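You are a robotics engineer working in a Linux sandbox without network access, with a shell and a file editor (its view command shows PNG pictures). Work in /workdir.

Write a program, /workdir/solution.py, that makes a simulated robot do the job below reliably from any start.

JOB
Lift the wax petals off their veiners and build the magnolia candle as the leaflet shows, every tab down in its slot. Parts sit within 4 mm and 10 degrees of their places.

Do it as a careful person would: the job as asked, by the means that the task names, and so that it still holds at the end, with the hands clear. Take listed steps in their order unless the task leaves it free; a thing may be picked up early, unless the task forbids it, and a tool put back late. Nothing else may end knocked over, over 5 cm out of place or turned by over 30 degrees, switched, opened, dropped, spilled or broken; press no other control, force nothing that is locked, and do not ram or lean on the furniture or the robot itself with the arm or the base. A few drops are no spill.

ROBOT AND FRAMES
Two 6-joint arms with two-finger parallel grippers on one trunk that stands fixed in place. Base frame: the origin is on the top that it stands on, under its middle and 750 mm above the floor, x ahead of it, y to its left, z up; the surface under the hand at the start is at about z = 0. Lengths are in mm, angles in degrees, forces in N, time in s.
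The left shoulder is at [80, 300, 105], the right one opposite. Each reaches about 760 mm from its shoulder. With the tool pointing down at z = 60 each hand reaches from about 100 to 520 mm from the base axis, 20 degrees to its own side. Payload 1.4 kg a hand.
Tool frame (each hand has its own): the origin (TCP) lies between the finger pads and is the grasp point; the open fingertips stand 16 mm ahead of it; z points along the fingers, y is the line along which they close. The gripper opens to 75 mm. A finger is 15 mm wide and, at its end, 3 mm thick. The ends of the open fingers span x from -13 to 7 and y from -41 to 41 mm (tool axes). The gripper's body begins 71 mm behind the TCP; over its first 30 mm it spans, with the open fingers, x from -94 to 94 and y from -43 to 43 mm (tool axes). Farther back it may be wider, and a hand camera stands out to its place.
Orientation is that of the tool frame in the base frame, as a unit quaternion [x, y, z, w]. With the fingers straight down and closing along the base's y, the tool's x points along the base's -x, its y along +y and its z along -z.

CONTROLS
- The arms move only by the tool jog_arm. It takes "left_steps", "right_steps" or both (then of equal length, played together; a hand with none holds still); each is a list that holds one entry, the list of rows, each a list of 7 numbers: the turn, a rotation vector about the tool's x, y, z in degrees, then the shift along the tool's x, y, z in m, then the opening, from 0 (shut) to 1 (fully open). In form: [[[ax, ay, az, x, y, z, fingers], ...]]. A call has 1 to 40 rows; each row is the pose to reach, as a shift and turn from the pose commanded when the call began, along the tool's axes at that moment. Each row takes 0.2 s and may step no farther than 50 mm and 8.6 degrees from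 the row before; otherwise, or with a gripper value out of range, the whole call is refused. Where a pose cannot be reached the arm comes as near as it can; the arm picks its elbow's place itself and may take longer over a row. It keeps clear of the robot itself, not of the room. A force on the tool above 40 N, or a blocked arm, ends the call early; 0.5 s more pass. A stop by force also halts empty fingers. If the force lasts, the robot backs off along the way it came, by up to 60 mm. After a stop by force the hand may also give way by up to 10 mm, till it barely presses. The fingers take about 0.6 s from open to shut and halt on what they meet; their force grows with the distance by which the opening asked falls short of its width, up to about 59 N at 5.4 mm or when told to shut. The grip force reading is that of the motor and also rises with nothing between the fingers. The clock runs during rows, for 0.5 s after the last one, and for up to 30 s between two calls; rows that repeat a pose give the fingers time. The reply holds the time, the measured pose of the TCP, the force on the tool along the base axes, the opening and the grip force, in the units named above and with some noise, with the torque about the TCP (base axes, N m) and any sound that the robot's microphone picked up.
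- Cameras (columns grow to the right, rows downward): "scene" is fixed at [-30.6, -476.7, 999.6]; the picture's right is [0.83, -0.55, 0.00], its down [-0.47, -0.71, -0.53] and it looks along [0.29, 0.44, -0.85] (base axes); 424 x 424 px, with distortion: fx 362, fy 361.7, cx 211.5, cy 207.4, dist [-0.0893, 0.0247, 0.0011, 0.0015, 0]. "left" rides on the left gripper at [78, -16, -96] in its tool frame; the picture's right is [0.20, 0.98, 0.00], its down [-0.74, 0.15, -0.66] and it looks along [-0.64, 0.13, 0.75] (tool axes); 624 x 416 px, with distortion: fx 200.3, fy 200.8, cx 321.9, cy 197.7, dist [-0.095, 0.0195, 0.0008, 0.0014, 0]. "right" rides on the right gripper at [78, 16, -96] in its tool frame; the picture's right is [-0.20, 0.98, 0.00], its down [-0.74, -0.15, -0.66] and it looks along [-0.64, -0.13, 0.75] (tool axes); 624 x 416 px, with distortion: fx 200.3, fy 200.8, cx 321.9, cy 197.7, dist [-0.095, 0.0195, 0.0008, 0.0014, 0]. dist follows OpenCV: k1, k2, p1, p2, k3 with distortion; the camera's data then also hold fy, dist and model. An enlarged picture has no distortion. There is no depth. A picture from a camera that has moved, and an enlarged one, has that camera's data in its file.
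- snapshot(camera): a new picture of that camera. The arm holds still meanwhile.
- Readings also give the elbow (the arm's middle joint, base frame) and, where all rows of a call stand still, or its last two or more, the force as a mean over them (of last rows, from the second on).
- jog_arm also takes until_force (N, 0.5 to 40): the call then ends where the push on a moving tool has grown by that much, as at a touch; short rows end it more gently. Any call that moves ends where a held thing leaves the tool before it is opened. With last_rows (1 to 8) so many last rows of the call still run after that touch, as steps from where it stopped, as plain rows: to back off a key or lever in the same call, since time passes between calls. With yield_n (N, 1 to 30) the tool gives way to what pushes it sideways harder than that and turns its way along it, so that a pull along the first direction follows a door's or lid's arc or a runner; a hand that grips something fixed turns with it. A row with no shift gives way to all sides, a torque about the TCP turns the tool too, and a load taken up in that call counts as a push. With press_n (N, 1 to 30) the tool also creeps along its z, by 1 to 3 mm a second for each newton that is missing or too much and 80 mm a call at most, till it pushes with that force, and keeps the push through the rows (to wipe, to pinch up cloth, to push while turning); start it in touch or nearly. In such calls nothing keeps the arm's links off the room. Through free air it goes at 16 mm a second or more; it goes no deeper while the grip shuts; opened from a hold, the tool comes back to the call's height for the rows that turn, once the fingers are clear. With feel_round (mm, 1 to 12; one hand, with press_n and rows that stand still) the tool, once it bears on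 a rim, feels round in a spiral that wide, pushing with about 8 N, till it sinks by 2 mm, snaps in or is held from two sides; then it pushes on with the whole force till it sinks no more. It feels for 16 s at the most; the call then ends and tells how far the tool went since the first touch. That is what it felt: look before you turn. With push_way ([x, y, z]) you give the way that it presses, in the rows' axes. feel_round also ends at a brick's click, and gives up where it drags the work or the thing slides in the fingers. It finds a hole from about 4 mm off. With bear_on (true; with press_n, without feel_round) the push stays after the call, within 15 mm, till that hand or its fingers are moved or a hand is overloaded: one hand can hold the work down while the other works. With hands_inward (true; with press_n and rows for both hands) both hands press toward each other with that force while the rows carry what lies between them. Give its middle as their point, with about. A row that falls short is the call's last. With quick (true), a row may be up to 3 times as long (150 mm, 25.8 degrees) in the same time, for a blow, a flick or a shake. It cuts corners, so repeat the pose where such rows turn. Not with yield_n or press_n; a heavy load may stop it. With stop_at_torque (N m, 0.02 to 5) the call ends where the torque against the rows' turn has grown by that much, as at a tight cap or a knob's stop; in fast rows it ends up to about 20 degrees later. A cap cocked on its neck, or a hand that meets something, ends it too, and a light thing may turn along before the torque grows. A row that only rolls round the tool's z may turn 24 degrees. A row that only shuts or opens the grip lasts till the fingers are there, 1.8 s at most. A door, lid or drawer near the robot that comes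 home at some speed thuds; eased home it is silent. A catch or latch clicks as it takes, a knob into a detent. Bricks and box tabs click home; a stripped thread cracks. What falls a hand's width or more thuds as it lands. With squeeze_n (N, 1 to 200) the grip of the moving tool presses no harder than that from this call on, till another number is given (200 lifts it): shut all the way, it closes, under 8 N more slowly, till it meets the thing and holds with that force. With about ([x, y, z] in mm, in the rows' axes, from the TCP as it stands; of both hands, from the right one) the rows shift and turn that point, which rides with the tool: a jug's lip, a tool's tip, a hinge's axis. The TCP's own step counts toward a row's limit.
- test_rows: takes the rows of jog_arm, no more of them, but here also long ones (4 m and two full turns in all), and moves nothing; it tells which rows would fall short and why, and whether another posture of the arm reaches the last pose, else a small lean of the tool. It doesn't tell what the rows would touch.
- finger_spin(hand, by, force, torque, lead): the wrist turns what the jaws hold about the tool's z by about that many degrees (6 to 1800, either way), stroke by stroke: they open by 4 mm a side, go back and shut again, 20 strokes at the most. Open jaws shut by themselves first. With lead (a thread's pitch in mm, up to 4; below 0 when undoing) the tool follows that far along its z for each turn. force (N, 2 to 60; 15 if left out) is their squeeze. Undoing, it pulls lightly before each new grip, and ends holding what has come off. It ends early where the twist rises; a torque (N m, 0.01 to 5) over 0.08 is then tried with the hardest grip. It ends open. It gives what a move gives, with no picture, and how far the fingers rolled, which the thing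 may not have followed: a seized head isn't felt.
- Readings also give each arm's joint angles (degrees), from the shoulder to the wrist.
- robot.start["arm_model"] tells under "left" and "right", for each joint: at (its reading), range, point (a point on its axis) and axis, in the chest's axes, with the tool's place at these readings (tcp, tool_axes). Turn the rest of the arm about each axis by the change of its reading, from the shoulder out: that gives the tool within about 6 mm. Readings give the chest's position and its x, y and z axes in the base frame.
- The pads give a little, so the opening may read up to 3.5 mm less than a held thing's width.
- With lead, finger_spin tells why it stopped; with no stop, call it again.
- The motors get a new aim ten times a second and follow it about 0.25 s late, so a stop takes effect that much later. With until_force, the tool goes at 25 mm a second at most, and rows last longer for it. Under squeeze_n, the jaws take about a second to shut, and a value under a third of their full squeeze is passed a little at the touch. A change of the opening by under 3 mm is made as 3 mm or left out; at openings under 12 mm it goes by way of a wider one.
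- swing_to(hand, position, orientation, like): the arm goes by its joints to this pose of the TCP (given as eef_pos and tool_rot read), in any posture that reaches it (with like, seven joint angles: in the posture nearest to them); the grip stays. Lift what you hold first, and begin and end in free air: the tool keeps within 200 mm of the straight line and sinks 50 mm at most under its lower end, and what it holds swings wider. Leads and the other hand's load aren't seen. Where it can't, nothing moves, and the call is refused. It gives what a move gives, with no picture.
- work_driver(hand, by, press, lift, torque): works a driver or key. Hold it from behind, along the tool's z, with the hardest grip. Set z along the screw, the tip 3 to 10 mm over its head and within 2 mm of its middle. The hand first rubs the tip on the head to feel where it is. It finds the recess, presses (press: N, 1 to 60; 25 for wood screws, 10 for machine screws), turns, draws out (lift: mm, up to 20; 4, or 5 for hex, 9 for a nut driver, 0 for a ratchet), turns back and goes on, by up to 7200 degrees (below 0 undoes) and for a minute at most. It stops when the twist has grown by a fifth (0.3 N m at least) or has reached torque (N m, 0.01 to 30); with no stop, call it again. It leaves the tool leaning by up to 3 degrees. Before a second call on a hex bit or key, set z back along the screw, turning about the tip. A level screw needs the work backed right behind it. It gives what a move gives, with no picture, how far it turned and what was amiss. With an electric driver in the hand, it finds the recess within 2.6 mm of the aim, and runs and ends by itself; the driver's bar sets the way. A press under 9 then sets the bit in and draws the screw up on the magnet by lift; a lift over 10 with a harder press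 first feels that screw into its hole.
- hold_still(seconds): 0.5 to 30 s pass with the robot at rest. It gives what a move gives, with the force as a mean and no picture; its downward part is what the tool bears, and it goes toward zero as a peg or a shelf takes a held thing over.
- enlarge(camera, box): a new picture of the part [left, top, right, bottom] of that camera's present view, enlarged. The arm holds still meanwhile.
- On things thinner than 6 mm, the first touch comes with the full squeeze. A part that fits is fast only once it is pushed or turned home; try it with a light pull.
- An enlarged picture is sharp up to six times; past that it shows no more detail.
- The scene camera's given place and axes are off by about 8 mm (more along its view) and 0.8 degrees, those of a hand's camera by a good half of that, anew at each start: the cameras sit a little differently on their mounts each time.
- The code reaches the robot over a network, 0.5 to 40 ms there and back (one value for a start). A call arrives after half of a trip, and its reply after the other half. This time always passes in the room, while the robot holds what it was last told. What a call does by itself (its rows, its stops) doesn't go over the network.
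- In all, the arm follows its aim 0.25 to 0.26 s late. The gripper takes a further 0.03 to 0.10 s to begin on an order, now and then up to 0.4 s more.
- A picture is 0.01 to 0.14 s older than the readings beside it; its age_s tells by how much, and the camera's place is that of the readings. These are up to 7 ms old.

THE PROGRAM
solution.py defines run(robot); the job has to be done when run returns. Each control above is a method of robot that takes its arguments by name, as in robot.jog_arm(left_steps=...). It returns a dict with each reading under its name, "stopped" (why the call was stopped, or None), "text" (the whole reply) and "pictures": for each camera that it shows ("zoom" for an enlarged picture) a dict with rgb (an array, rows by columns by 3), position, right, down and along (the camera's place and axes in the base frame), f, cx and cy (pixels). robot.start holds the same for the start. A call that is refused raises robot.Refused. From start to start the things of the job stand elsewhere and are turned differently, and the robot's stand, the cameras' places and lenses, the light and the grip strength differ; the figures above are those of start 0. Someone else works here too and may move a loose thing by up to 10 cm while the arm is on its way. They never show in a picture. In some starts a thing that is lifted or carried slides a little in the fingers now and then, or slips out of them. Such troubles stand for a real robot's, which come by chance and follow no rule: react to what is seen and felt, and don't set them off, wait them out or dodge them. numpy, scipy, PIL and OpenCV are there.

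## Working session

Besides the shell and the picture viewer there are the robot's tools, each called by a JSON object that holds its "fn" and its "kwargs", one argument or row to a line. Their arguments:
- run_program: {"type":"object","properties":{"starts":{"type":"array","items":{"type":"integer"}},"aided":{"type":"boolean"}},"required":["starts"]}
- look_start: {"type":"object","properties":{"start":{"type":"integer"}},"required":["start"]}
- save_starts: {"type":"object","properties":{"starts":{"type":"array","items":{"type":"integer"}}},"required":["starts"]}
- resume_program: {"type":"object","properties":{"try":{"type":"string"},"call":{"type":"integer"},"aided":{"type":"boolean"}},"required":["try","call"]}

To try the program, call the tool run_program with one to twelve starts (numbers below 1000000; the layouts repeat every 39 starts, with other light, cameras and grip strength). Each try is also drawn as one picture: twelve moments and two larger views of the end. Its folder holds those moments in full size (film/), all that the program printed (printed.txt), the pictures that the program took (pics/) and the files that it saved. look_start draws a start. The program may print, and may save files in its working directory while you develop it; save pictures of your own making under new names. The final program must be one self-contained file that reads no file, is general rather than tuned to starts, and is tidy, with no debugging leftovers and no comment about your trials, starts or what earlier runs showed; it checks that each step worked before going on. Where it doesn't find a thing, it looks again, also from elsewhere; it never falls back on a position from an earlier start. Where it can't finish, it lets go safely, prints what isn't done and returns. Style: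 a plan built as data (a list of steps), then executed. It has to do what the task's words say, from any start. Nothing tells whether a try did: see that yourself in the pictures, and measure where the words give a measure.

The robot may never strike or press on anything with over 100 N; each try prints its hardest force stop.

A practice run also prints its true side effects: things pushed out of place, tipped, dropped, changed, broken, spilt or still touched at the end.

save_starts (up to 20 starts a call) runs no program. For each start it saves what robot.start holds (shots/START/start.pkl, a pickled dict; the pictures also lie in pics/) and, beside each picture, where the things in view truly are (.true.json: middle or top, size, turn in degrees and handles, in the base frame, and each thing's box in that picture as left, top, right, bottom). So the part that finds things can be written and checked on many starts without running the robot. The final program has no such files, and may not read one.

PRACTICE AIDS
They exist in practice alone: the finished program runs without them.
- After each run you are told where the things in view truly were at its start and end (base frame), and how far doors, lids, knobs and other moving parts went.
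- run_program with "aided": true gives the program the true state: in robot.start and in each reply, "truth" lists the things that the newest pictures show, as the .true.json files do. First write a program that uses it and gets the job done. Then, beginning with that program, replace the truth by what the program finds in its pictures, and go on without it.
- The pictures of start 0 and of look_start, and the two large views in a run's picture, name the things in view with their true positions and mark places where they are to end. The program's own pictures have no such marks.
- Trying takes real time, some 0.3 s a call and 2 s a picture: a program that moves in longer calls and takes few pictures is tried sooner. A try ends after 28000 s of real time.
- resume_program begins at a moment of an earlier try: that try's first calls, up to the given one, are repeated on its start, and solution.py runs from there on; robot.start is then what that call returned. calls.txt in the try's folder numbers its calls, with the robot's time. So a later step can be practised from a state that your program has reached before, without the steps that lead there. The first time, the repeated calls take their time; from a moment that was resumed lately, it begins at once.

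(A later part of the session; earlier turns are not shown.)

{"fn": "run_program", "kwargs": {
  "starts": [0,2,6,8,7,9,10,11],
  "aided": true
}}

```text
start 0: the program ran to its end; ended at 1172 s after 693 calls; force stops 0; side effects: none; picture: runs/021_start0/film.png
truly, at the start (base frame, mm): large white petal middle [193.0, 114.0, 2.0], turned 24.0 degrees; large white petal middle [171.0, 290.0, 5.0], turned 96.0 degrees; large white petal middle [296.0, 485.0, 2.0], turned -126.0 degrees; large white petal middle [479.0, 293.0, 2.0], turned 84.0 degrees; large white petal middle [463.0, 111.0, 2.0], turned 150.0 degrees; small pink petal middle [456.0, -45.0, 2.0], turned -165.0 degrees; small pink petal middle [242.0, 24.0, 2.0], turned 12.0 degrees; small pink petal middle [253.0, -343.0, 2.0], turned 84.0 degrees; small pink petal middle [338.0, -51.0, 2.0], turned 81.0 degrees; small pink petal middle [153.0, -120.0, 2.0], turned 80.0 degrees; yellow candle heart middle [501.0, -409.0, 26.0], turned 30.0 degrees; peg block middle [395.0, -325.0, 8.0], turned -90.0 degrees; large casting veiner middle [399.0, 330.0, 19.0], turned 0.0 degrees; large casting veiner middle [399.0, 245.0, 19.0], turned 0.0 degrees; small casting veiner middle [392.0, -240.0, 22.0], turned 0.0 degrees; small casting veiner middle [267.0, -295.0, 22.0], turned 0.0 degrees
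truly, at the end (base frame, mm): large white petal middle [316.0, -13.0, 39.0], turned -108.0 degrees; large white petal middle [273.0, 46.0, 39.0], turned -180.0 degrees; large white petal middle [385.0, 81.0, 39.0], turned 36.0 degrees; large white petal middle [385.0, 9.0, 39.0], turned -36.0 degrees; large white petal middle [316.0, 103.0, 39.0], turned 108.0 degrees; small pink petal middle [456.0, -45.0, 2.0], turned -165.0 degrees; small pink petal middle [371.0, 45.0, 52.0], turned 0.0 degrees; small pink petal middle [306.0, 24.0, 52.0], turned -144.0 degrees; small pink petal middle [340.0, -49.0, 2.0], turned 83.0 degrees; small pink petal middle [306.0, 66.0, 52.0], turned 144.0 degrees; yellow candle heart middle [335.0, 45.0, 50.0], turned 89.0 degrees; large casting veiner middle [274.0, 385.0, 19.0], turned 0.0 degrees; large casting veiner middle [214.0, 299.0, 19.0], turned -12.0 degrees; small casting veiner middle [267.0, -295.0, 22.0], turned 0.0 degrees; large casting veiner middle [274.0, 215.0, 19.0], turned 0.0 degrees; large casting veiner middle [399.0, 330.0, 19.0], turned 0.0 degrees
seat pink petal 2 of 5: the left arm stopped short: stopped in row 8 (left hand): the held thing left the tool; the commanded pose is now the measured one
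seat pink petal 2 of 5: the pink petal isn't where it was
seat pink petal 4 of 5: something is in the right hand's way
seat pink petal 4 of 5: something is in the right hand's way
seat pink petal 4 of 5: something is in the right hand's way
seat pink petal 4 of 5: something is in the right hand's way
seat pink petal 4 of 5: something is in the right hand's way
seat pink petal 4 of 5: something is in the right hand's way
seat pink petal 4 of 5: something is in the right hand's way
seat pink petal 4 of 5: the pink petal isn't where it was
seat pink petal 4 of 5: the pink petal isn't where it was
seat pink petal 4 of 5: the pink petal isn't where it was
seat pink petal 4 of 5: something is in the right hand's way
seat pink petal 4 of 5: something is in the right hand's way
Not done: seat pink petal 4 of 5; seat pink petal 5 of 5; check the whole flower

start 2: the program ran to its end; ended at 1135 s after 711 calls; force stops 0; side effects: none; picture: runs/021_start2/film.png
truly, at the start (base frame, mm): large white petal middle [171.0, 236.0, 2.0], turned 47.0 degrees; large white petal middle [176.0, 409.0, 2.0], turned 159.0 degrees; large white petal middle [142.0, 554.0, 2.0], turned 16.0 degrees; large white petal middle [489.0, 429.0, 2.0], turned -18.0 degrees; large white petal middle [476.0, 219.0, 2.0], turned -92.0 degrees; small pink petal middle [235.0, -284.0, 2.0], turned 81.0 degrees; small pink petal middle [267.0, 252.0, 2.0], turned 172.0 degrees; small pink petal middle [173.0, -37.0, 2.0], turned 158.0 degrees; small pink petal middle [464.0, 59.0, 2.0], turned 157.0 degrees; small pink petal middle [359.0, -277.0, 2.0], turned 73.0 degrees; yellow candle heart middle [371.0, 54.0, 26.0], turned 14.0 degrees; large casting veiner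 middle [399.0, 345.0, 19.0], turned 0.0 degrees; peg block middle [395.0, -225.0, 8.0], turned -90.0 degrees; large casting veiner middle [274.0, 315.0, 19.0], turned 0.0 degrees; large casting veiner middle [399.0, 430.0, 19.0], turned 0.0 degrees; large casting veiner middle [274.0, 400.0, 19.0], turned 0.0 degrees
truly, at the end (base frame, mm): large white petal middle [385.0, 109.0, 39.0], turned -36.0 degrees; large white petal middle [316.0, 87.0, 39.0], turned -108.0 degrees; large white petal middle [273.0, 145.0, 39.0], turned -180.0 degrees; large white petal middle [385.0, 181.0, 39.0], turned 36.0 degrees; large white petal middle [316.0, 204.0, 39.0], turned 108.0 degrees; small pink petal middle [346.0, 111.0, 52.0], turned -72.0 degrees; small pink petal middle [346.0, 179.0, 52.0], turned 72.0 degrees; small pink petal middle [306.0, 124.0, 52.0], turned -144.0 degrees; small pink petal middle [306.0, 166.0, 52.0], turned 144.0 degrees; small pink petal middle [371.0, 145.0, 52.0], turned 0.0 degrees; yellow candle heart middle [335.0, 145.0, 50.0], turned -48.0 degrees; large casting veiner middle [274.0, 400.0, 19.0], turned 0.0 degrees; small casting veiner middle [268.0, -195.0, 22.0], turned 0.0 degrees; large casting veiner middle [274.0, 485.0, 19.0], turned 0.0 degrees; large casting veiner middle [274.0, 315.0, 19.0], turned 0.0 degrees; peg block middle [396.0, -224.0, 8.0], turned -89.0 degrees
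seat white petal 2 of 5: the left arm stopped short: stopped in row 7 (left hand): the held thing left the tool; the commanded pose is now the measured one
seat pink petal 1 of 5: the left arm stopped short: None
seat pink petal 2 of 5: the left arm stopped short: stopped in row 18 (left hand): the held thing left the tool; the commanded pose is now the measured one
seat pink petal 3 of 5: something is in the right hand's way
seat pink petal 3 of 5: something is in the right hand's way
seat pink petal 4 of 5: something is in the right hand's way
seat pink petal 4 of 5: something is in the right hand's way
seat pink petal 4 of 5: something is in the right hand's way
seat pink petal 4 of 5: something is in the right hand's way
The magnolia candle is built.

start 6: the program ran to its end; ended at 1126 s after 704 calls; force stops 0; side effects: none; picture: runs/021_start6/film.png
truly, at the start (base frame, mm): large white petal middle [171.0, 188.0, 2.0], turned 53.0 degrees; large white petal middle [456.0, 35.0, 2.0], turned 97.0 degrees; large white petal middle [238.0, 385.0, 27.0], turned 16.0 degrees; large white petal middle [440.0, 177.0, 2.0], turned 101.0 degrees; large white petal middle [304.0, 480.0, 2.0], turned 147.0 degrees; small pink petal middle [435.0, -76.0, 2.0], turned -110.0 degrees; small pink petal middle [559.0, -354.0, 2.0], turned -131.0 degrees; small pink petal middle [499.0, -228.0, 2.0], turned -103.0 degrees; small pink petal middle [197.0, 32.0, 2.0], turned -116.0 degrees; small pink petal middle [146.0, -54.0, 2.0], turned -135.0 degrees; yellow candle heart middle [470.0, -267.0, 26.0], turned -179.0 degrees; large casting veiner middle [399.0, 330.0, 19.0], turned 0.0 degrees; large casting veiner middle [399.0, 245.0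, 19.0], turned 0.0 degrees; peg block middle [395.0, -325.0, 8.0], turned -90.0 degrees; small casting veiner middle [392.0, -240.0, 22.0], turned 0.0 degrees; large casting veiner middle [274.0, 300.0, 19.0], turned 0.0 degrees
truly, at the end (base frame, mm): large white petal middle [316.0, 104.0, 39.0], turned 108.0 degrees; large white petal middle [385.0, 9.0, 39.0], turned -36.0 degrees; large white petal middle [385.0, 81.0, 39.0], turned 36.0 degrees; large white petal middle [316.0, -13.0, 39.0], turned -108.0 degrees; large white petal middle [274.0, 45.0, 39.0], turned 180.0 degrees; small pink petal middle [346.0, 11.0, 52.0], turned -72.0 degrees; small pink petal middle [306.0, 24.0, 52.0], turned -144.0 degrees; small pink petal middle [346.0, 79.0, 52.0], turned 72.0 degrees; small pink petal middle [306.0, 66.0, 52.0], turned 144.0 degrees; small pink petal middle [371.0, 45.0, 52.0], turned 0.0 degrees; yellow candle heart middle [335.0, 45.0, 50.0], turned -117.0 degrees; large casting veiner middle [229.0, 382.0, 19.0], turned 16.0 degrees; large casting veiner middle [274.0, 300.0, 19.0], turned 0.0 degrees; small casting veiner middle [267.0, -295.0, 22.0], turned 0.0 degrees; large casting veiner middle [274.0, 215.0, 19.0], turned 0.0 degrees; small casting veiner middle [267.0, -210.0, 22.0], turned 0.0 degrees
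seat pink petal 5 of 5: something is in the right hand's way
The magnolia candle is built.

start 8: the program ran to its end; ended at 873 s after 562 calls; force stops 0; side effects: none; picture: runs/021_start8/film.png
truly, at the start (base frame, mm): large white petal middle [460.0, -46.0, 2.0], turned -4.0 degrees; large white petal middle [284.0, 100.0, 27.0], turned 0.0 degrees; large white petal middle [148.0, 3.0, 2.0], turned -128.0 degrees; large white petal middle [466.0, 47.0, 9.0], turned -178.0 degrees; large white petal middle [405.0, 167.0, 6.0], turned 59.0 degrees; small pink petal middle [170.0, -188.0, 2.0], turned -173.0 degrees; small pink petal middle [477.0, -255.0, 2.0], turned 20.0 degrees; small pink petal middle [280.0, -576.0, 2.0], turned 153.0 degrees; small pink petal middle [186.0, -504.0, 2.0], turned 83.0 degrees; small pink petal middle [334.0, -248.0, 2.0], turned 63.0 degrees; yellow candle heart middle [125.0, -478.0, 26.0], turned -159.0 degrees; small casting veiner middle [392.0, -355.0, 22.0], turned 0.0 degrees; small casting veiner middle [267.0, -325.0, 22.0], turned 0.0 degrees; large casting veiner middle [439.0, 152.0, 19.0], turned -29.0 degrees; small casting veiner middle [392.0, -440.0, 22.0], turned 0.0 degrees; flower base middle [335.0, -155.0, 18.0], turned -90.0 degrees
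truly, at the end (base frame, mm): large white petal middle [384.0, -192.0, 39.0], turned -36.0 degrees; large white petal middle [385.0, -119.0, 39.0], turned 36.0 degrees; large white petal middle [316.0, -97.0, 39.0], turned 108.0 degrees; large white petal middle [315.0, -213.0, 39.0], turned -108.0 degrees; large white petal middle [273.0, -155.0, 39.0], turned 180.0 degrees; small pink petal middle [306.0, -176.0, 52.0], turned -144.0 degrees; small pink petal middle [371.0, -156.0, 52.0], turned 0.0 degrees; small pink petal middle [306.0, -134.0, 52.0], turned 144.0 degrees; small pink petal middle [346.0, -189.0, 52.0], turned -72.0 degrees; small pink petal middle [347.0, -121.0, 52.0], turned 72.0 degrees; yellow candle heart middle [335.0, -155.0, 50.0], turned -140.0 degrees; small casting veiner middle [267.0, -410.0, 22.0], turned 0.0 degrees; small casting veiner middle [267.0, -325.0, 22.0], turned 0.0 degrees; small casting veiner middle [267.0, -495.0, 22.0], turned 0.0 degrees; large casting veiner middle [274.0, 185.0, 19.0], turned 0.0 degrees; small casting veiner middle [392.0, -440.0, 22.0], turned 0.0 degrees
The magnolia candle is built.

start 7: the program ran to its end; ended at 838 s after 458 calls; force stops 0; side effects: none; picture: runs/021_start7/film.png
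truly, at the start (base frame, mm): large white petal middle [263.0, -11.0, 10.0], turned 90.0 degrees; large white petal middle [128.0, -112.0, 2.0], turned -155.0 degrees; large white petal middle [250.0, 206.0, 18.0], turned 49.0 degrees; large white petal middle [457.0, -242.0, 2.0], turned 74.0 degrees; large white petal middle [477.0, 197.0, 2.0], turned -70.0 degrees; small pink petal middle [186.0, -284.0, 2.0], turned -153.0 degrees; small pink petal middle [125.0, -431.0, 2.0], turned 63.0 degrees; small pink petal middle [170.0, -542.0, 2.0], turned -13.0 degrees; small pink petal middle [494.0, -525.0, 2.0], turned 116.0 degrees; small pink petal middle [448.0, -385.0, 2.0], turned -175.0 degrees; yellow candle heart middle [354.0, -579.0, 26.0], turned -129.0 degrees; small casting veiner middle [267.0, -495.0, 22.0], turned 0.0 degrees; large casting veiner middle [263.0, 217.0, 19.0], turned 28.0 degrees; large casting veiner middle [399.0, 130.0, 19.0], turned 0.0 degrees; small casting veiner middle [267.0, -410.0, 22.0], turned 0.0 degrees; large casting veiner middle [274.0, 100.0, 19.0], turned 0.0 degrees
truly, at the end (base frame, mm): large white petal middle [267.0, -10.0, 10.0], turned 90.0 degrees; large white petal middle [316.0, -213.0, 39.0], turned -108.0 degrees; large white petal middle [385.0, -191.0, 39.0], turned -36.0 degrees; large white petal middle [273.0, -155.0, 39.0], turned -180.0 degrees; small pink petal middle [186.0, -284.0, 2.0], turned -153.0 degrees; small pink petal middle [125.0, -431.0, 2.0], turned 63.0 degrees; small pink petal middle [170.0, -542.0, 2.0], turned -13.0 degrees; small pink petal middle [494.0, -525.0, 2.0], turned 116.0 degrees; small pink petal middle [448.0, -385.0, 2.0], turned -175.0 degrees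; yellow candle heart middle [354.0, -579.0, 26.0], turned -129.0 degrees; large casting veiner middle [263.0, 217.0, 19.0], turned 28.0 degrees; small casting veiner middle [267.0, -410.0, 22.0], turned 0.0 degrees; small casting veiner middle [267.0, -495.0, 22.0], turned 0.0 degrees; small casting veiner middle [267.0, -325.0, 22.0], turned 0.0 degrees; large casting veiner middle [274.0, 100.0, 19.0], turned 0.0 degrees; small casting veiner middle [392.0, -440.0, 22.0], turned 0.0 degrees
seat white petal 5 of 5: something is in the right hand's way
seat white petal 5 of 5: something is in the left hand's way
seat white petal 5 of 5: something is in the right hand's way
seat white petal 5 of 5: something is in the left hand's way
seat white petal 5 of 5: something is in the right hand's way
seat white petal 5 of 5: something is in the left hand's way
seat white petal 5 of 5: something is in the left hand's way
seat white petal 5 of 5: something is in the right hand's way
seat white petal 5 of 5: something is in the left hand's way
seat white petal 5 of 5: something is in the left hand's way
seat white petal 5 of 5: something is in the right hand's way
seat white petal 5 of 5: something is in the left hand's way
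Not done: seat white petal 5 of 5; check the white petals; seat heart 1 of 1; seat pink petal 1 of 5; seat pink petal 2 of 5; seat pink petal 3 of 5; seat pink petal 4 of 5; seat pink petal 5 of 5; check the whole flower

start 9: the program ran to its end; ended at 588 s after 333 calls; force stops 0; side effects: none; picture: runs/021_start9/film.png
truly, at the start (base frame, mm): large white petal middle [514.0, 419.0, 2.0], turned 87.0 degrees; large white petal middle [163.0, 379.0, 27.0], turned 27.0 degrees; large white petal middle [159.0, 229.0, 2.0], turned -22.0 degrees; large white petal middle [449.0, 244.0, 2.0], turned 72.0 degrees; large white petal middle [384.0, 532.0, 2.0], turned 130.0 degrees; small pink petal middle [205.0, -45.0, 2.0], turned -83.0 degrees; small pink petal middle [467.0, 69.0, 2.0], turned -124.0 degrees; small pink petal middle [310.0, 27.0, 2.0], turned -154.0 degrees; small pink petal middle [490.0, -72.0, 2.0], turned 76.0 degrees; small pink petal middle [198.0, -271.0, 2.0], turned 64.0 degrees; yellow candle heart middle [121.0, -54.0, 26.0], turned 58.0 degrees; peg block middle [395.0, -225.0, 8.0], turned -90.0 degrees; small casting veiner middle [392.0, -140.0, 22.0], turned 0.0 degrees; small casting veiner middle [267.0, -195.0, 22.0], turned 0.0 degrees; large casting veiner middle [274.0, 485.0, 19.0], turned 0.0 degrees; small casting veiner middle [267.0, -110.0, 22.0], turned 0.0 degrees
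truly, at the end (base frame, mm): large white petal middle [514.0, 419.0, 2.0], turned 87.0 degrees; large white petal middle [273.0, 207.0, 39.0], turned 177.0 degrees; large white petal middle [384.0, 166.0, 39.0], turned -40.0 degrees; large white petal middle [450.0, 244.0, 2.0], turned 72.0 degrees; large white petal middle [312.0, 146.0, 39.0], turned -111.0 degrees; small pink petal middle [205.0, -45.0, 2.0], turned -83.0 degrees; small pink petal middle [467.0, 69.0, 2.0], turned -124.0 degrees; small pink petal middle [310.0, 27.0, 2.0], turned -154.0 degrees; small pink petal middle [490.0, -72.0, 2.0], turned 76.0 degrees; small pink petal middle [198.0, -271.0, 2.0], turned 64.0 degrees; yellow candle heart middle [121.0, -54.0, 26.0], turned 58.0 degrees; large casting veiner middle [156.0, 376.0, 19.0], turned 26.0 degrees; small casting veiner middle [267.0, -195.0, 22.0], turned 0.0 degrees; large casting veiner middle [274.0, 485.0, 19.0], turned 0.0 degrees; large casting veiner middle [274.0, 315.0, 19.0], turned 0.0 degrees; peg block middle [395.0, -225.0, 8.0], turned -90.0 degrees
seat white petal 4 of 5: something is in the left hand's way
seat white petal 4 of 5: something is in the left hand's way
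seat white petal 4 of 5: something is in the left hand's way
seat white petal 4 of 5: something is in the left hand's way
seat white petal 4 of 5: something is in the left hand's way
seat white petal 4 of 5: something is in the left hand's way
seat white petal 4 of 5: something is in the left hand's way
seat white petal 4 of 5: something is in the left hand's way
seat white petal 4 of 5: something is in the left hand's way
seat white petal 4 of 5: something is in the left hand's way
seat white petal 4 of 5: something is in the left hand's way
seat white petal 4 of 5: something is in the left hand's way
Not done: seat white petal 4 of 5; seat white petal 5 of 5; check the white petals; seat heart 1 of 1; seat pink petal 1 of 5; seat pink petal 2 of 5; seat pink petal 3 of 5; seat pink petal 4 of 5; seat pink petal 5 of 5; check the whole flower

start 10: the program ran to its end; ended at 1107 s after 636 calls; force stops 0; side effects: none; picture: runs/021_start10/film.png
truly, at the start (base frame, mm): large white petal middle [164.0, 235.0, 2.0], turned -65.0 degrees; large white petal middle [254.0, 505.0, 23.0], turned -173.0 degrees; large white petal middle [107.0, 587.0, 2.0], turned 76.0 degrees; large white petal middle [421.0, 416.0, 9.0], turned 131.0 degrees; large white petal middle [405.0, 596.0, 2.0], turned -43.0 degrees; small pink petal middle [196.0, 161.0, 2.0], turned 142.0 degrees; small pink petal middle [450.0, 318.0, 2.0], turned 54.0 degrees; small pink petal middle [266.0, -78.0, 2.0], turned -26.0 degrees; small pink petal middle [457.0, 91.0, 2.0], turned -42.0 degrees; small pink petal middle [220.0, -182.0, 2.0], turned -70.0 degrees; yellow candle heart middle [102.0, 156.0, 26.0], turned 101.0 degrees; flower base middle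 [335.0, 245.0, 18.0], turned -90.0 degrees; large casting veiner middle [372.0, 453.0, 19.0], turned 0.0 degrees; large casting veiner middle [274.0, 415.0, 19.0], turned 0.0 degrees; peg block middle [395.0, -125.0, 8.0], turned -90.0 degrees; leaflet middle [614.0, 229.0, 133.0], turned -87.0 degrees
truly, at the end (base frame, mm): large white petal middle [387.0, 279.0, 39.0], turned 34.0 degrees; large white petal middle [313.0, 189.0, 39.0], turned -111.0 degrees; large white petal middle [382.0, 207.0, 39.0], turned -39.0 degrees; large white petal middle [317.0, 305.0, 39.0], turned 105.0 degrees; large white petal middle [273.0, 250.0, 39.0], turned 177.0 degrees; small pink petal middle [305.0, 267.0, 52.0], turned 141.0 degrees; small pink petal middle [450.0, 318.0, 2.0], turned 54.0 degrees; small pink petal middle [347.0, 280.0, 52.0], turned 69.0 degrees; small pink petal middle [304.0, 227.0, 52.0], turned -147.0 degrees; small pink petal middle [342.0, 211.0, 52.0], turned -75.0 degrees; yellow candle heart middle [334.0, 246.0, 50.0], turned -156.0 degrees; large casting veiner middle [274.0, 415.0, 19.0], turned 0.0 degrees; large casting veiner middle [209.0, 505.0, 19.0], turned 12.0 degrees; large casting veiner middle [372.0, 453.0, 19.0], turned 0.0 degrees; large casting veiner middle [274.0, 585.0, 19.0], turned 0.0 degrees; flower base middle [334.0, 246.0, 18.0], turned -93.0 degrees
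seat white petal 2 of 5: the left arm stopped short: None
seat pink petal 5 of 5: something is in the left hand's way
seat pink petal 5 of 5: something is in the left hand's way
seat pink petal 5 of 5: something is in the left hand's way
seat pink petal 5 of 5: something is in the left hand's way
seat pink petal 5 of 5: something is in the left hand's way
seat pink petal 5 of 5: something is in the left hand's way
seat pink petal 5 of 5: something is in the left hand's way
seat pink petal 5 of 5: the pink petal isn't where it was
seat pink petal 5 of 5: something is in the left hand's way
seat pink petal 5 of 5: something is in the left hand's way
seat pink petal 5 of 5: something is in the left hand's way
seat pink petal 5 of 5: something is in the left hand's way
Not done: seat pink petal 5 of 5; check the whole flower

start 11: the program ran to its end; ended at 1574 s after 905 calls; force stops 0; side effects: none; picture: runs/021_start11/film.png
truly, at the start (base frame, mm): large white petal middle [184.0, 239.0, 2.0], turned -175.0 degrees; large white petal middle [288.0, 199.0, 27.0], turned -5.0 degrees; large white petal middle [501.0, 306.0, 2.0], turned 75.0 degrees; large white petal middle [437.0, 69.0, 2.0], turned 50.0 degrees; large white petal middle [103.0, 11.0, 2.0], turned -116.0 degrees; small pink petal middle [228.0, -126.0, 2.0], turned 43.0 degrees; small pink petal middle [479.0, -139.0, 2.0], turned -55.0 degrees; small pink petal middle [294.0, -543.0, 2.0], turned -97.0 degrees; small pink petal middle [475.0, -36.0, 2.0], turned 118.0 degrees; small pink petal middle [380.0, -319.0, 2.0], turned 100.0 degrees; yellow candle heart middle [480.0, -318.0, 26.0], turned 35.0 degrees; small casting veiner middle [392.0, -255.0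, 22.0], turned 0.0 degrees; large casting veiner middle [399.0, 230.0, 19.0], turned 0.0 degrees; small casting veiner middle [345.0, -349.0, 22.0], turned -21.0 degrees; large casting veiner middle [274.0, 285.0, 19.0], turned 0.0 degrees; small casting veiner middle [267.0, -310.0, 22.0], turned 0.0 degrees
truly, at the end (base frame, mm): large white petal middle [386.0, -22.0, 40.0], turned 35.0 degrees; large white petal middle [272.0, -54.0, 39.0], turned 179.0 degrees; large white petal middle [314.0, -114.0, 39.0], turned -109.0 degrees; large white petal middle [383.0, -93.0, 39.0], turned -37.0 degrees; large white petal middle [316.0, 3.0, 39.0], turned 107.0 degrees; small pink petal middle [304.0, -76.0, 52.0], turned -145.0 degrees; small pink petal middle [482.0, -137.0, 2.0], turned -59.0 degrees; small pink petal middle [345.0, -22.0, 52.0], turned 71.0 degrees; small pink petal middle [481.0, -33.0, 2.0], turned 118.0 degrees; small pink petal middle [305.0, -33.0, 52.0], turned 143.0 degrees; yellow candle heart middle [334.0, -56.0, 50.0], turned 73.0 degrees; small casting veiner middle [267.0, -395.0, 22.0], turned 0.0 degrees; small casting veiner middle [267.0, -310.0, 22.0], turned 0.0 degrees; large casting veiner middle [274.0, 285.0, 19.0], turned 0.0 degrees; small casting veiner middle [345.0, -349.0, 22.0], turned -21.0 degrees; small casting veiner middle [267.0, -225.0, 22.0], turned 0.0 degrees
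seat white petal 5 of 5: the right arm stopped short: None
seat white petal 5 of 5: there is no free way for the left arm
seat white petal 5 of 5: the right arm stopped short: None
seat white petal 5 of 5: the right arm stopped short: stopped in row 8 (right hand): the held thing left the tool; the commanded pose is now the measured one
seat pink petal 2 of 5: something is in the left hand's way
seat pink petal 2 of 5: the right arm stopped short: stopped in row 9 (right hand): the held thing left the tool; the commanded pose is now the measured one
seat pink petal 2 of 5: something is in the left hand's way
seat pink petal 3 of 5: the right arm stopped short: None
seat pink petal 3 of 5: something is in the left hand's way
seat pink petal 3 of 5: the right arm stopped short: None
seat pink petal 3 of 5: something is in the left hand's way
seat pink petal 3 of 5: the right arm stopped short: None
seat pink petal 4 of 5: something is in the right hand's way
seat pink petal 4 of 5: something is in the right hand's way
seat pink petal 4 of 5: something is in the left hand's way
seat pink petal 4 of 5: something is in the left hand's way
seat pink petal 4 of 5: something is in the right hand's way
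seat pink petal 4 of 5: there is no free way for the left arm
seat pink petal 4 of 5: something is in the left hand's way
seat pink petal 4 of 5: something is in the right hand's way
seat pink petal 4 of 5: something is in the right hand's way
seat pink petal 4 of 5: something is in the right hand's way
seat pink petal 4 of 5: something is in the right hand's way
seat pink petal 4 of 5: something is in the right hand's way
Not done: seat pink petal 4 of 5; seat pink petal 5 of 5; check the whole flower
```

```bash
cd /workdir && for s in 0 2 7 9 10 11; do echo "== $s"; grep -B4 "hand's way" runs/021_start$s/log.txt | grep -E "choose|measure|settle|way|insert" | sed 's/ [0-9]*s\]/]/;s/  */ /g;s/PRINT seat.*: //;s/ petal None//' | cut -c1-125 | head -9; done; cat /tmp/m31.txt | grep -v "mock: took\|released\|seated" | tail -32 | head -24
```

```text
== 0
[560] choose -> pink [343.87 -67.58 8.28] right A phi 88 side 0 at [ 1.1 0. -7.48] TAB left 2.8
[564] measure -> 0.93 [343.81 -65.48 6.59] yaw 83 tilt 59.5 roll 0.4 low -1.34
[566] measure -> 0.93 [343.99 -65.46 6.09] yaw 83 tilt 59.5 roll 0.3 low -1.84
[568] something is in the right hand's way
[574] choose -> pink [345.3 -66.17 7.83] right A phi 88 side 0 at [ 1.1 0. -7.48] TAB left 2.8
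[576] measure -> 0.89 [345.13 -66.44 5.94] yaw 83 tilt 59.5 roll 0.3 low -1.99
[578] measure -> 0.91 [345.12 -66.44 5.79] yaw 83 tilt 59.5 roll 0.4 low -2.15
[580] something is in the right hand's way
[585] choose -> pink [347.31 -66.32 7.6 ] right A phi 88 side 0 at [ 1.1 0. -7.48] TAB left 2.8
== 2
[515] choose -> pink [ 232.29 -306.46 8.9 ] right A phi 40 side 0 at [25.14 0. 32.5 ] left 4.1
[518] measure -> 0.92 [ 233.49 -306.76 8.77] yaw 81 tilt 61.0 roll 1.4 low -0.05
[520] measure -> 0.91 [ 233.51 -306.07 8.38] yaw 81 tilt 61.0 roll 1.3 low -0.43
[521] something is in the right hand's way
[534] settle -> [-0.99 -0.54 -0.46 0.05 1.12 -0.03]
[541] something is in the right hand's way
[594] settle -> [ 0.44 -0.3 -0.28 0.33 2.83 -0.19]
[601] something is in the right hand's way
[606] something is in the right hand's way
== 7
[308] choose -> white [276.15 -36.88 14.37] right A phi 24 side 0 at [35.23 0. 21.23] left 1.1
[311] measure -> 0.76 [278.16 -34.39 14.45] yaw 96 tilt 26.1 roll -8.2 low 1.05
[313] measure -> 0.76 [280.29 -34.97 14.34] yaw 95 tilt 26.0 roll -8.3 low 0.93
[315] something is in the right hand's way
[320] choose -> white [279.81 -35.23 15.43] left B phi 8 side 0 at [32.41 -0. 20.42] left 1.1
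[323] measure -> 0.80 [276.51 -36.76 13.35] yaw 95 tilt 26.7 roll -7.5 low 0.03
[325] measure -> 0.80 [275.74 -37.57 13.31] yaw 95 tilt 26.9 roll -7.4 low -0.00
[326] something is in the left hand's way
[331] choose -> white [277.85 -36.49 14.56] right A phi 24 side 0 at [35.23 0. 21.23] left 1.1
== 9
[214] choose -> white [451.64 206.2 11.47] left B phi 39 side -20 at [ 0.13 -3.05 -13.22] TAB left 2.2
[216] measure -> 0.94 [450.2 204.72 10.78] yaw 70 tilt 39.5 roll 0.4 low -0.98
[217] something is in the left hand's way
[224] choose -> white [450.59 203.23 12.04] left B phi 39 side -20 at [ 0.13 -3.05 -13.22] TAB left 2.2
[227] measure -> 0.92 [450.04 202.91 10.67] yaw 70 tilt 39.5 roll 0.4 low -1.07
[228] something is in the left hand's way
[233] choose -> white [450.3 203.24 12.53] left A phi 69 side -18 at [ -0.96 -2.24 -11.26] TAB left 2.2
[236] measure -> 0.76 [449.86 201.98 11.66] yaw 71 tilt 39.4 roll 0.6 low -0.01
[237] something is in the left hand's way
== 10
[539] choose -> pink [438.37 304.6 9.64] left A phi 88 side 0 at [ 1.1 0. -7.48] TAB left 1.2
[541] measure -> 0.82 [437.55 302.61 6.56] yaw 54 tilt 59.5 roll -0.1 low -1.36
[542] something is in the left hand's way
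[547] choose -> pink [438.09 304.1 8.76] left A phi 88 side 0 at [ 1.1 0. -7.48] TAB left 1.2
[550] measure -> 0.71 [437.22 302.83 6.6 ] yaw 54 tilt 59.6 roll 0.0 low -1.30
[551] something is in the left hand's way
[556] choose -> pink [438.27 303.77 9.32] left A phi 88 side 0 at [ 1.1 0. -7.48] TAB left 1.2
[558] measure -> 0.69 [437.66 302.61 6.6 ] yaw 54 tilt 60.1 roll 0.6 low -1.42
[559] something is in the left hand's way
== 11
[461] choose -> pink [ 202.22 -144.68 8.41] left B phi 52 side 0 at [25.03 -0. 32.38] left 7.6
[465] measure -> 0.88 [ 202.42 -144.63 12.6 ] yaw 41 tilt 61.4 roll 0.3 low 3.40
[466] something is in the left hand's way
[515] choose -> pink [178.72 -55.96 9.12] left B phi 34 side 0 at [24. -0. 31.64] left 7.6
[520] measure -> 0.89 [178.58 -57.28 10.59] yaw 116 tilt 60.1 roll 0.9 low 2.61
[522] measure -> 0.84 [178.6 -57.39 10.21] yaw 116 tilt 60.2 roll 1.1 low 2.10
[527] settle -> [ 0.09 -0.29 0.05 -4.35 -0.63 -0.86]
[527] something is in the left hand's way
[577] choose -> pink [ 202.01 -144.48 8.49] left B phi 52 side 0 at [25.03 -0. 32.38] left 6.4
       tilt 39
       tilt -0
       tilt 60
       tilt 60
       tilt 102
  mock: MOVED pink petal
       tilt 59
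  mock: MOVED pink petal
  mock: SLIP pink petal from 1.6
       tilt -131
seat pink petal 4 of 5: the left arm stopped short: left the tool
  mock: SLIP pink petal from 106.1
       tilt -131
seat pink petal 4 of 5: the left arm stopped short: left the tool
       tilt 102
       tilt -131
  mock: SLIP pink petal from 70.9
       tilt 153
seat pink petal 5 of 5: the right arm stopped short: left the tool
seat pink petal 5 of 5: no pink petal can be taken
seat pink petal 5 of 5: no pink petal can be taken
seat pink petal 5 of 5: the pink petal isn't where it was
seat pink petal 5 of 5: the pink petal isn't where it was
seat pink petal 5 of 5: the pink petal isn't where it was
```

```bash
cd /workdir && ls && wc -l parts/* && cat parts/a_geometry* parts/b_arm*
```

```text
__pycache__
build.sh
exp
ins.sh
lib.py
mont.py
parts
pics
plot.py
resume.sh
runs
shot.py
shots
show.py
solution.py
src
start0
v
  104 parts/a_geometry.py
  199 parts/b_arm.py
  156 parts/c_room.py
  168 parts/d_shapes.py
  157 parts/e_vision.py
  228 parts/f_finding.py
  218 parts/g_planning.py
  268 parts/h_workshop.py
  414 parts/i_building.py
 1912 total
"""Builds the magnolia candle: white petals, then the heart, then pink petals.

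The hand cameras fit shape models to the outlines that they see. That calibrates the arms on
the flower base, finds the parts, and measures each held part against its slot before it goes in.
Lengths are in mm and angles in degrees; a pose is a 4 x 4 matrix, a twist is (radians, mm).
"""
import functools
import itertools
from dataclasses import dataclass

import cv2
import numpy as np
from scipy.interpolate import CubicSpline
from scipy.ndimage import gaussian_filter1d
from scipy.optimize import least_squares
from scipy.spatial.transform import Rotation

cv2.setNumThreads(1)


class Setback(Exception):
    """A step went wrong in a way that a fresh look and another try may mend."""


# ---------------------------------------------------------------- geometry

DOWN = np.diag([-1.0, 1.0, -1.0])
UP = np.array([0.0, 0.0, 1.0])


def rot(axis, degrees):
    angle = np.radians(np.asarray(degrees, float))
    i = "xyz".index(axis)
    j, k = (i + 1) % 3, (i + 2) % 3
    R = np.zeros(angle.shape + (3, 3))
    R[..., i, i] = 1
    R[..., j, j] = R[..., k, k] = np.cos(angle)
    R[..., k, j] = np.sin(angle)
    R[..., j, k] = -R[..., k, j]
    return R


def pose(R=np.eye(3), at=(0, 0, 0)):
    at = np.asarray(at, float)
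    T = np.zeros(np.broadcast_shapes(R.shape[:-2], at.shape[:-1]) + (4, 4))
    T[..., :3, :3], T[..., :3, 3], T[..., 3, 3] = R, at, 1
    return T


def inv(T):
    R = np.swapaxes(T[..., :3, :3], -1, -2)
    return pose(R, -(R @ T[..., :3, 3:])[..., 0])


def apply(T, points):
    """Maps one point or a list of points through one pose or a stack of poses."""
    points = np.asarray(points, float)
    if points.ndim == 1:
        return T[..., :3, :3] @ points + T[..., :3, 3]
    return points @ np.swapaxes(T[..., :3, :3], -1, -2) + T[..., None, :3, 3]


def raised(T, height):
    return pose(at=np.multiply.outer(height, UP)) @ T


def from_twist(twist):
    return pose(Rotation.from_rotvec(twist[..., :3]).as_matrix(), twist[..., 3:])


def to_twist(T):
    return np.concatenate([Rotation.from_matrix(T[..., :3, :3]).as_rotvec(), T[..., :3, 3]], -1)


def adjoint(T):
    """Carries a twist from the frame T to the frame in which T is given."""
    R = T[:3, :3]
    return np.block([[R, np.zeros((3, 3))], [np.cross(T[:3, 3], R.T).T, R]])


def spread(degrees, mm):
    """Covariance of a twist, from its standard deviations."""
    return np.diag(np.r_[np.radians(degrees) * np.ones(3), mm * np.ones(3)] ** 2)


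def norm(v):
    return np.linalg.norm(v, axis=-1)


def unit(v):
    return v / np.maximum(norm(v), 1e-9)[..., None]


def angle_between(a, b):
    return np.degrees(np.arccos(np.clip((unit(a) * unit(b)).sum(-1), -1, 1)))


def heading(T):
    return np.degrees(np.arctan2(T[..., 1, 0], T[..., 0, 0]))


def grid(*axes):
    """All combinations of the given values, one row each."""
    return np.stack(np.meshgrid(*axes, indexing="ij"), -1).reshape(-1, len(axes)).astype(float)


# ---------------------------------------------------------------- arms

SIDES = {"left": 1.0, "right": -1.0}
UPPER_ARM, FOREARM, WRIST = 264.0, np.array([245.0, 0, 60]), 74.0
WRIST_TO_TCP = np.array([44.0, 0, 166.3])
JOINT_LOW = np.array([-140.0, -60, 2, -88, -75, -118])
JOINT_HIGH = np.array([140.0, 118, 170, 88, 75, 118])
FULL_OPENING = 75.0
JOINT_SCATTER = 0.12        # how far friction lets a joint stop from where it was sent
JOINT_SETS = np.array(list(itertools.product([False, True], repeat=6)))


def chain(side, q):
    """Elbow, wrist and tool pose at the joint angles q."""
    R = rot("z", q[..., 0])
    shoulder = [60, 300 * side, 105] + R @ [20, 0, 0]
    R = R @ rot("y", q[..., 1])
    elbow = shoulder + R @ [0, 0, UPPER_ARM]
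    R = R @ rot("y", q[..., 2] - 90)
    wrist = elbow + R @ FOREARM
    R = R @ rot("y", q[..., 3] - 90)
    wrist = wrist - R @ [0, 0, WRIST]
    R = R @ rot("x", q[..., 4]) @ DOWN @ rot("z", q[..., 5])
    return elbow, wrist, pose(R, wrist + R @ WRIST_TO_TCP)


def forward(side, q):
    return chain(side, q)[2]


def inverse(side, T):
    """Joint angles for the tool pose T; NaN where it is out of reach."""
    x, y, z = np.moveaxis(apply(T, -WRIST_TO_TCP) - [60, 300 * side, 105], -1, 0)
    yaw = np.arctan2(y, x)
    Q = rot("z", -np.degrees(yaw)) @ T[..., :3, :3] @ DOWN
    lean = np.arctan2(Q[..., 0, 2], Q[..., 2, 2])
    out, up = np.hypot(x, y) - 20 + WRIST * np.sin(lean), z + WRIST * np.cos(lean)
    forearm = norm(FOREARM)
    cosine = (out ** 2 + up ** 2 - UPPER_ARM ** 2 - forearm ** 2) / (2 * UPPER_ARM * forearm)
    bend = np.arccos(np.where(abs(cosine) <= 1, cosine, np.nan))
    lift = np.arctan2(out, up) - np.arctan2(forearm * np.sin(bend), UPPER_ARM + forearm * cosine)
    elbow = bend + np.arctan2(FOREARM[2], FOREARM[0])
    return np.degrees(np.stack([yaw, lift, elbow, lean + np.pi - lift - elbow,
                                np.arcsin(np.clip(-Q[..., 1, 2], -1, 1)),
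                                -np.arctan2(Q[..., 1, 0], Q[..., 1, 1])], -1))


def margin(q):
    """Degrees left before the nearest joint limit."""
    return np.nan_to_num(np.minimum(q - JOINT_LOW, JOINT_HIGH - q).min(-1), nan=-99.0)


def camera_pose(data):
    return pose(np.c_[data["right"], data["down"], data["along"]], data["position"])


class Arm:
    """One arm. Joint angles are as the motors read them, poses are calibrated."""

    def __init__(self, robot, name):
        self.robot, self.name, self.side = robot, name, SIDES[name]
        self.offsets, self.mount_error = np.zeros(6), np.zeros(6)
        self.band_bias, self.balance = np.zeros((2, 6)), np.ones(3, np.float32)
        self.opening = FULL_OPENING
        self.read(robot.start)
        self.command = self.q
        self.lens = robot.start["pictures"][name]
        self.nominal_mount = inv(forward(self.side, self.q)) @ camera_pose(self.lens)

    def read(self, reply):
        s, j = self.side, reply[self.name + "_joint angles"]
        q = np.array([-s * j[0], j[1], j[3], j[4], s * (j[5] - 90), -s * j[6]])
        tcp = forward(s, q)[:3, 3]
        J = (forward(s, q + 0.01 * np.eye(6))[:, :3, 3] - tcp) / 0.01
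        self.q = q + J @ np.linalg.solve(J.T @ J + 4 * np.eye(3), reply[self.name + "_eef_pos"] - tcp)
        self.width = reply[self.name + "_gripper_width"]

    @property
    def mount(self):
        return self.nominal_mount @ from_twist(self.mount_error)

    def tool(self, q=None):
        return forward(self.side, (self.q if q is None else q) + self.offsets)

    def solve(self, T):
        return inverse(self.side, T) - self.offsets

    def band(self, q, direction):
        """How far the command must lead each joint for it to move against its friction."""
        reach = norm(chain(self.side, q)[1][..., :2] - [60, 300 * self.side])
        half = np.zeros_like(q) + [0.36, 0, 0.75, 0.7, 0.65, 0.58]
        half[..., 1] = np.clip(0.1 + 0.0026 * reach, 0.5, 1.5)
        bias = self.band_bias
        return direction * (half + (bias[0] - bias[1]) / 2) + bias.mean(0)

    def synchronise(self):
        """Makes the robot's commanded pose known: the pose where the arm stands."""
        T, s = forward(self.side, self.q), self.side
        q = self.command = self.q
        try:
            self.read(self.robot.swing_to(
                hand=self.name, position=T[:3, 3].tolist(),
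                orientation=Rotation.from_matrix(T[:3, :3]).as_quat().tolist(),
                like=[float(a) for a in (-s * q[0], q[1], 0, q[2], q[3], 90 + s * q[4], -s * q[5])]))
        except self.robot.Refused:
            self.read(self.robot.hold_still(seconds=0.5))

    def send(self, commands, **options):
        """Plays joint commands as rows; raises Setback if the robot didn't follow them all."""
        rows = []
        for a, b in zip([self.command, *commands], commands):
            parts = int(self.steps(a, b, 44, 8.0) + 1)
            rows += list(np.linspace(a, b, parts + 1)[1:])
        for first in range(0, len(rows), 21):
            chunk = np.array(rows[first:first + 21])
            twists = to_twist(inv(forward(self.side, self.command)) @ forward(self.side, chunk))
            steps = np.c_[np.degrees(twists[:, :3]), twists[:, 3:] / 1000,
                          np.full(len(chunk), self.opening / FULL_OPENING)]
            try:
                reply = self.robot.jog_arm(**{self.name + "_steps": [steps.tolist()]}, **options)
            except self.robot.Refused as refusal:
                self.synchronise()
                raise Setback(f"a move was refused: {refusal}")
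            self.read(reply)
            self.command = chunk[-1]
            if reply["stopped"] or "short by" in reply["text"]:
                self.synchronise()
                raise Setback(f"the {self.name} arm stopped short: {reply['stopped']}")

    def steps(self, a, b, mm, degrees):
        """Length of the joint move from a to b, in steps of at most the given size."""
        T = forward(self.side, np.linspace(a, b, 5))
        twists = to_twist(inv(T[:-1]) @ T[1:])
        return 4 * max(norm(twists[:, 3:]).max() / mm, np.degrees(norm(twists[:, :3])).max() / degrees)

    def follow(self, waypoints, pace=36.0, rest=2):
        """Moves through joint waypoints at up to pace mm a row, leading each joint by its friction."""
        start, commands, direction = self.q, [], np.zeros(6)
        for a, b in zip([start, *waypoints], waypoints):
            direction = np.where(abs(b - a) > 0.02, np.sign(b - a), direction)
            parts = int(self.steps(a, b, pace, min(7.0, pace / 2.5)) + 1)
            path = np.linspace(a, b, parts + 1)[1 if commands else 0:]
            commands += list(path + self.band(path, direction))
        self.send(commands + commands[-1:] * rest)
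        moved = (direction != 0) & (abs(self.q - start) > 0.08) & (rest > 0)
        lag = np.clip(self.command - self.q - self.band(self.q, direction), -0.3, 0.3)
        self.band_bias[0] += 0.35 * lag * (moved & (direction > 0))
        self.band_bias[1] += 0.35 * lag * (moved & (direction < 0))
        self.band_bias = np.clip(self.band_bias, -0.5, 0.5)

    def rates(self, frame):
        """Turn and shift of a frame that rides on the tool, per degree of each joint, in base axes."""
        here, moved = self.tool() @ frame, self.tool(self.q + 0.01 * np.eye(6)) @ frame
        turns = Rotation.from_matrix(moved[:, :3, :3] @ here[:3, :3].T).as_rotvec(degrees=True)
        return np.c_[turns, moved[:, :3, 3] - here[:3, 3]].T / 0.01

    def miss(self, frame, goal):
        """Turn (degrees) and shift that would bring a frame on the tool to its goal."""
        here = self.tool() @ frame
        turn = Rotation.from_matrix(goal[:3, :3] @ here[:3, :3].T).as_rotvec(degrees=True)
        return np.r_[turn, goal[:3, 3] - here[:3, 3]]

    def correction(self, frame, goal, tolerance):
        """The joint move that best mends the miss, given that every joint that moves adds scatter."""
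        J, miss = self.rates(frame) / tolerance[:, None], self.miss(frame, goal) / tolerance
        sets = J * JOINT_SETS[:, None, :]
        moves = np.linalg.pinv(sets) @ miss
        moves = np.clip(self.q + moves, JOINT_LOW + 1.5, JOINT_HIGH - 1.5) - self.q
        cost = norm(moves @ J.T - miss) ** 2 + JOINT_SCATTER ** 2 * (sets ** 2).sum((1, 2))
        best = cost[1:].argmin() + 1
        return moves[best] * JOINT_SETS[best]

    def settle(self, frame, goal, tolerance, tries=6):
        """Nudges a frame on the tool to within tolerance (turns, then shifts) of its goal."""
        tolerance, shove = np.asarray(tolerance, float), np.zeros(6)
        for _ in range(tries):
            if (abs(self.miss(frame, goal)) <= tolerance).all():
                return
            before, move = self.q, self.correction(frame, goal, tolerance)
            self.follow([before + move + np.sign(move) * (shove - 0.04) * (abs(move) > 0.04)], pace=6, rest=1)
            shove = np.where((abs(move) > 0.02) & (abs(self.q - before) < 0.04), shove + 0.1, 0)
            self.expect(frame, goal, 6)

    def expect(self, frame, goal, mm):
        if norm(self.miss(frame, goal)[3:]) > mm:
            raise Setback(f"something is in the {self.name} hand's way")

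    def move(self, frame, goal, pace=8):
        """A short move that takes a frame on the tool to its goal."""
        q = self.solve(goal @ inv(frame))
        if margin(q) < -1.5:
            raise Setback(f"the {self.name} arm can't reach that pose")
        self.follow([np.clip(q, JOINT_LOW + 1.2, JOINT_HIGH - 1.2)], pace, rest=1)

    def set_fingers(self, opening, **options):
        self.opening = float(np.clip(opening, 0, FULL_OPENING))
        self.send([self.q + self.band(self.q, 0)] * 6, **options)
```

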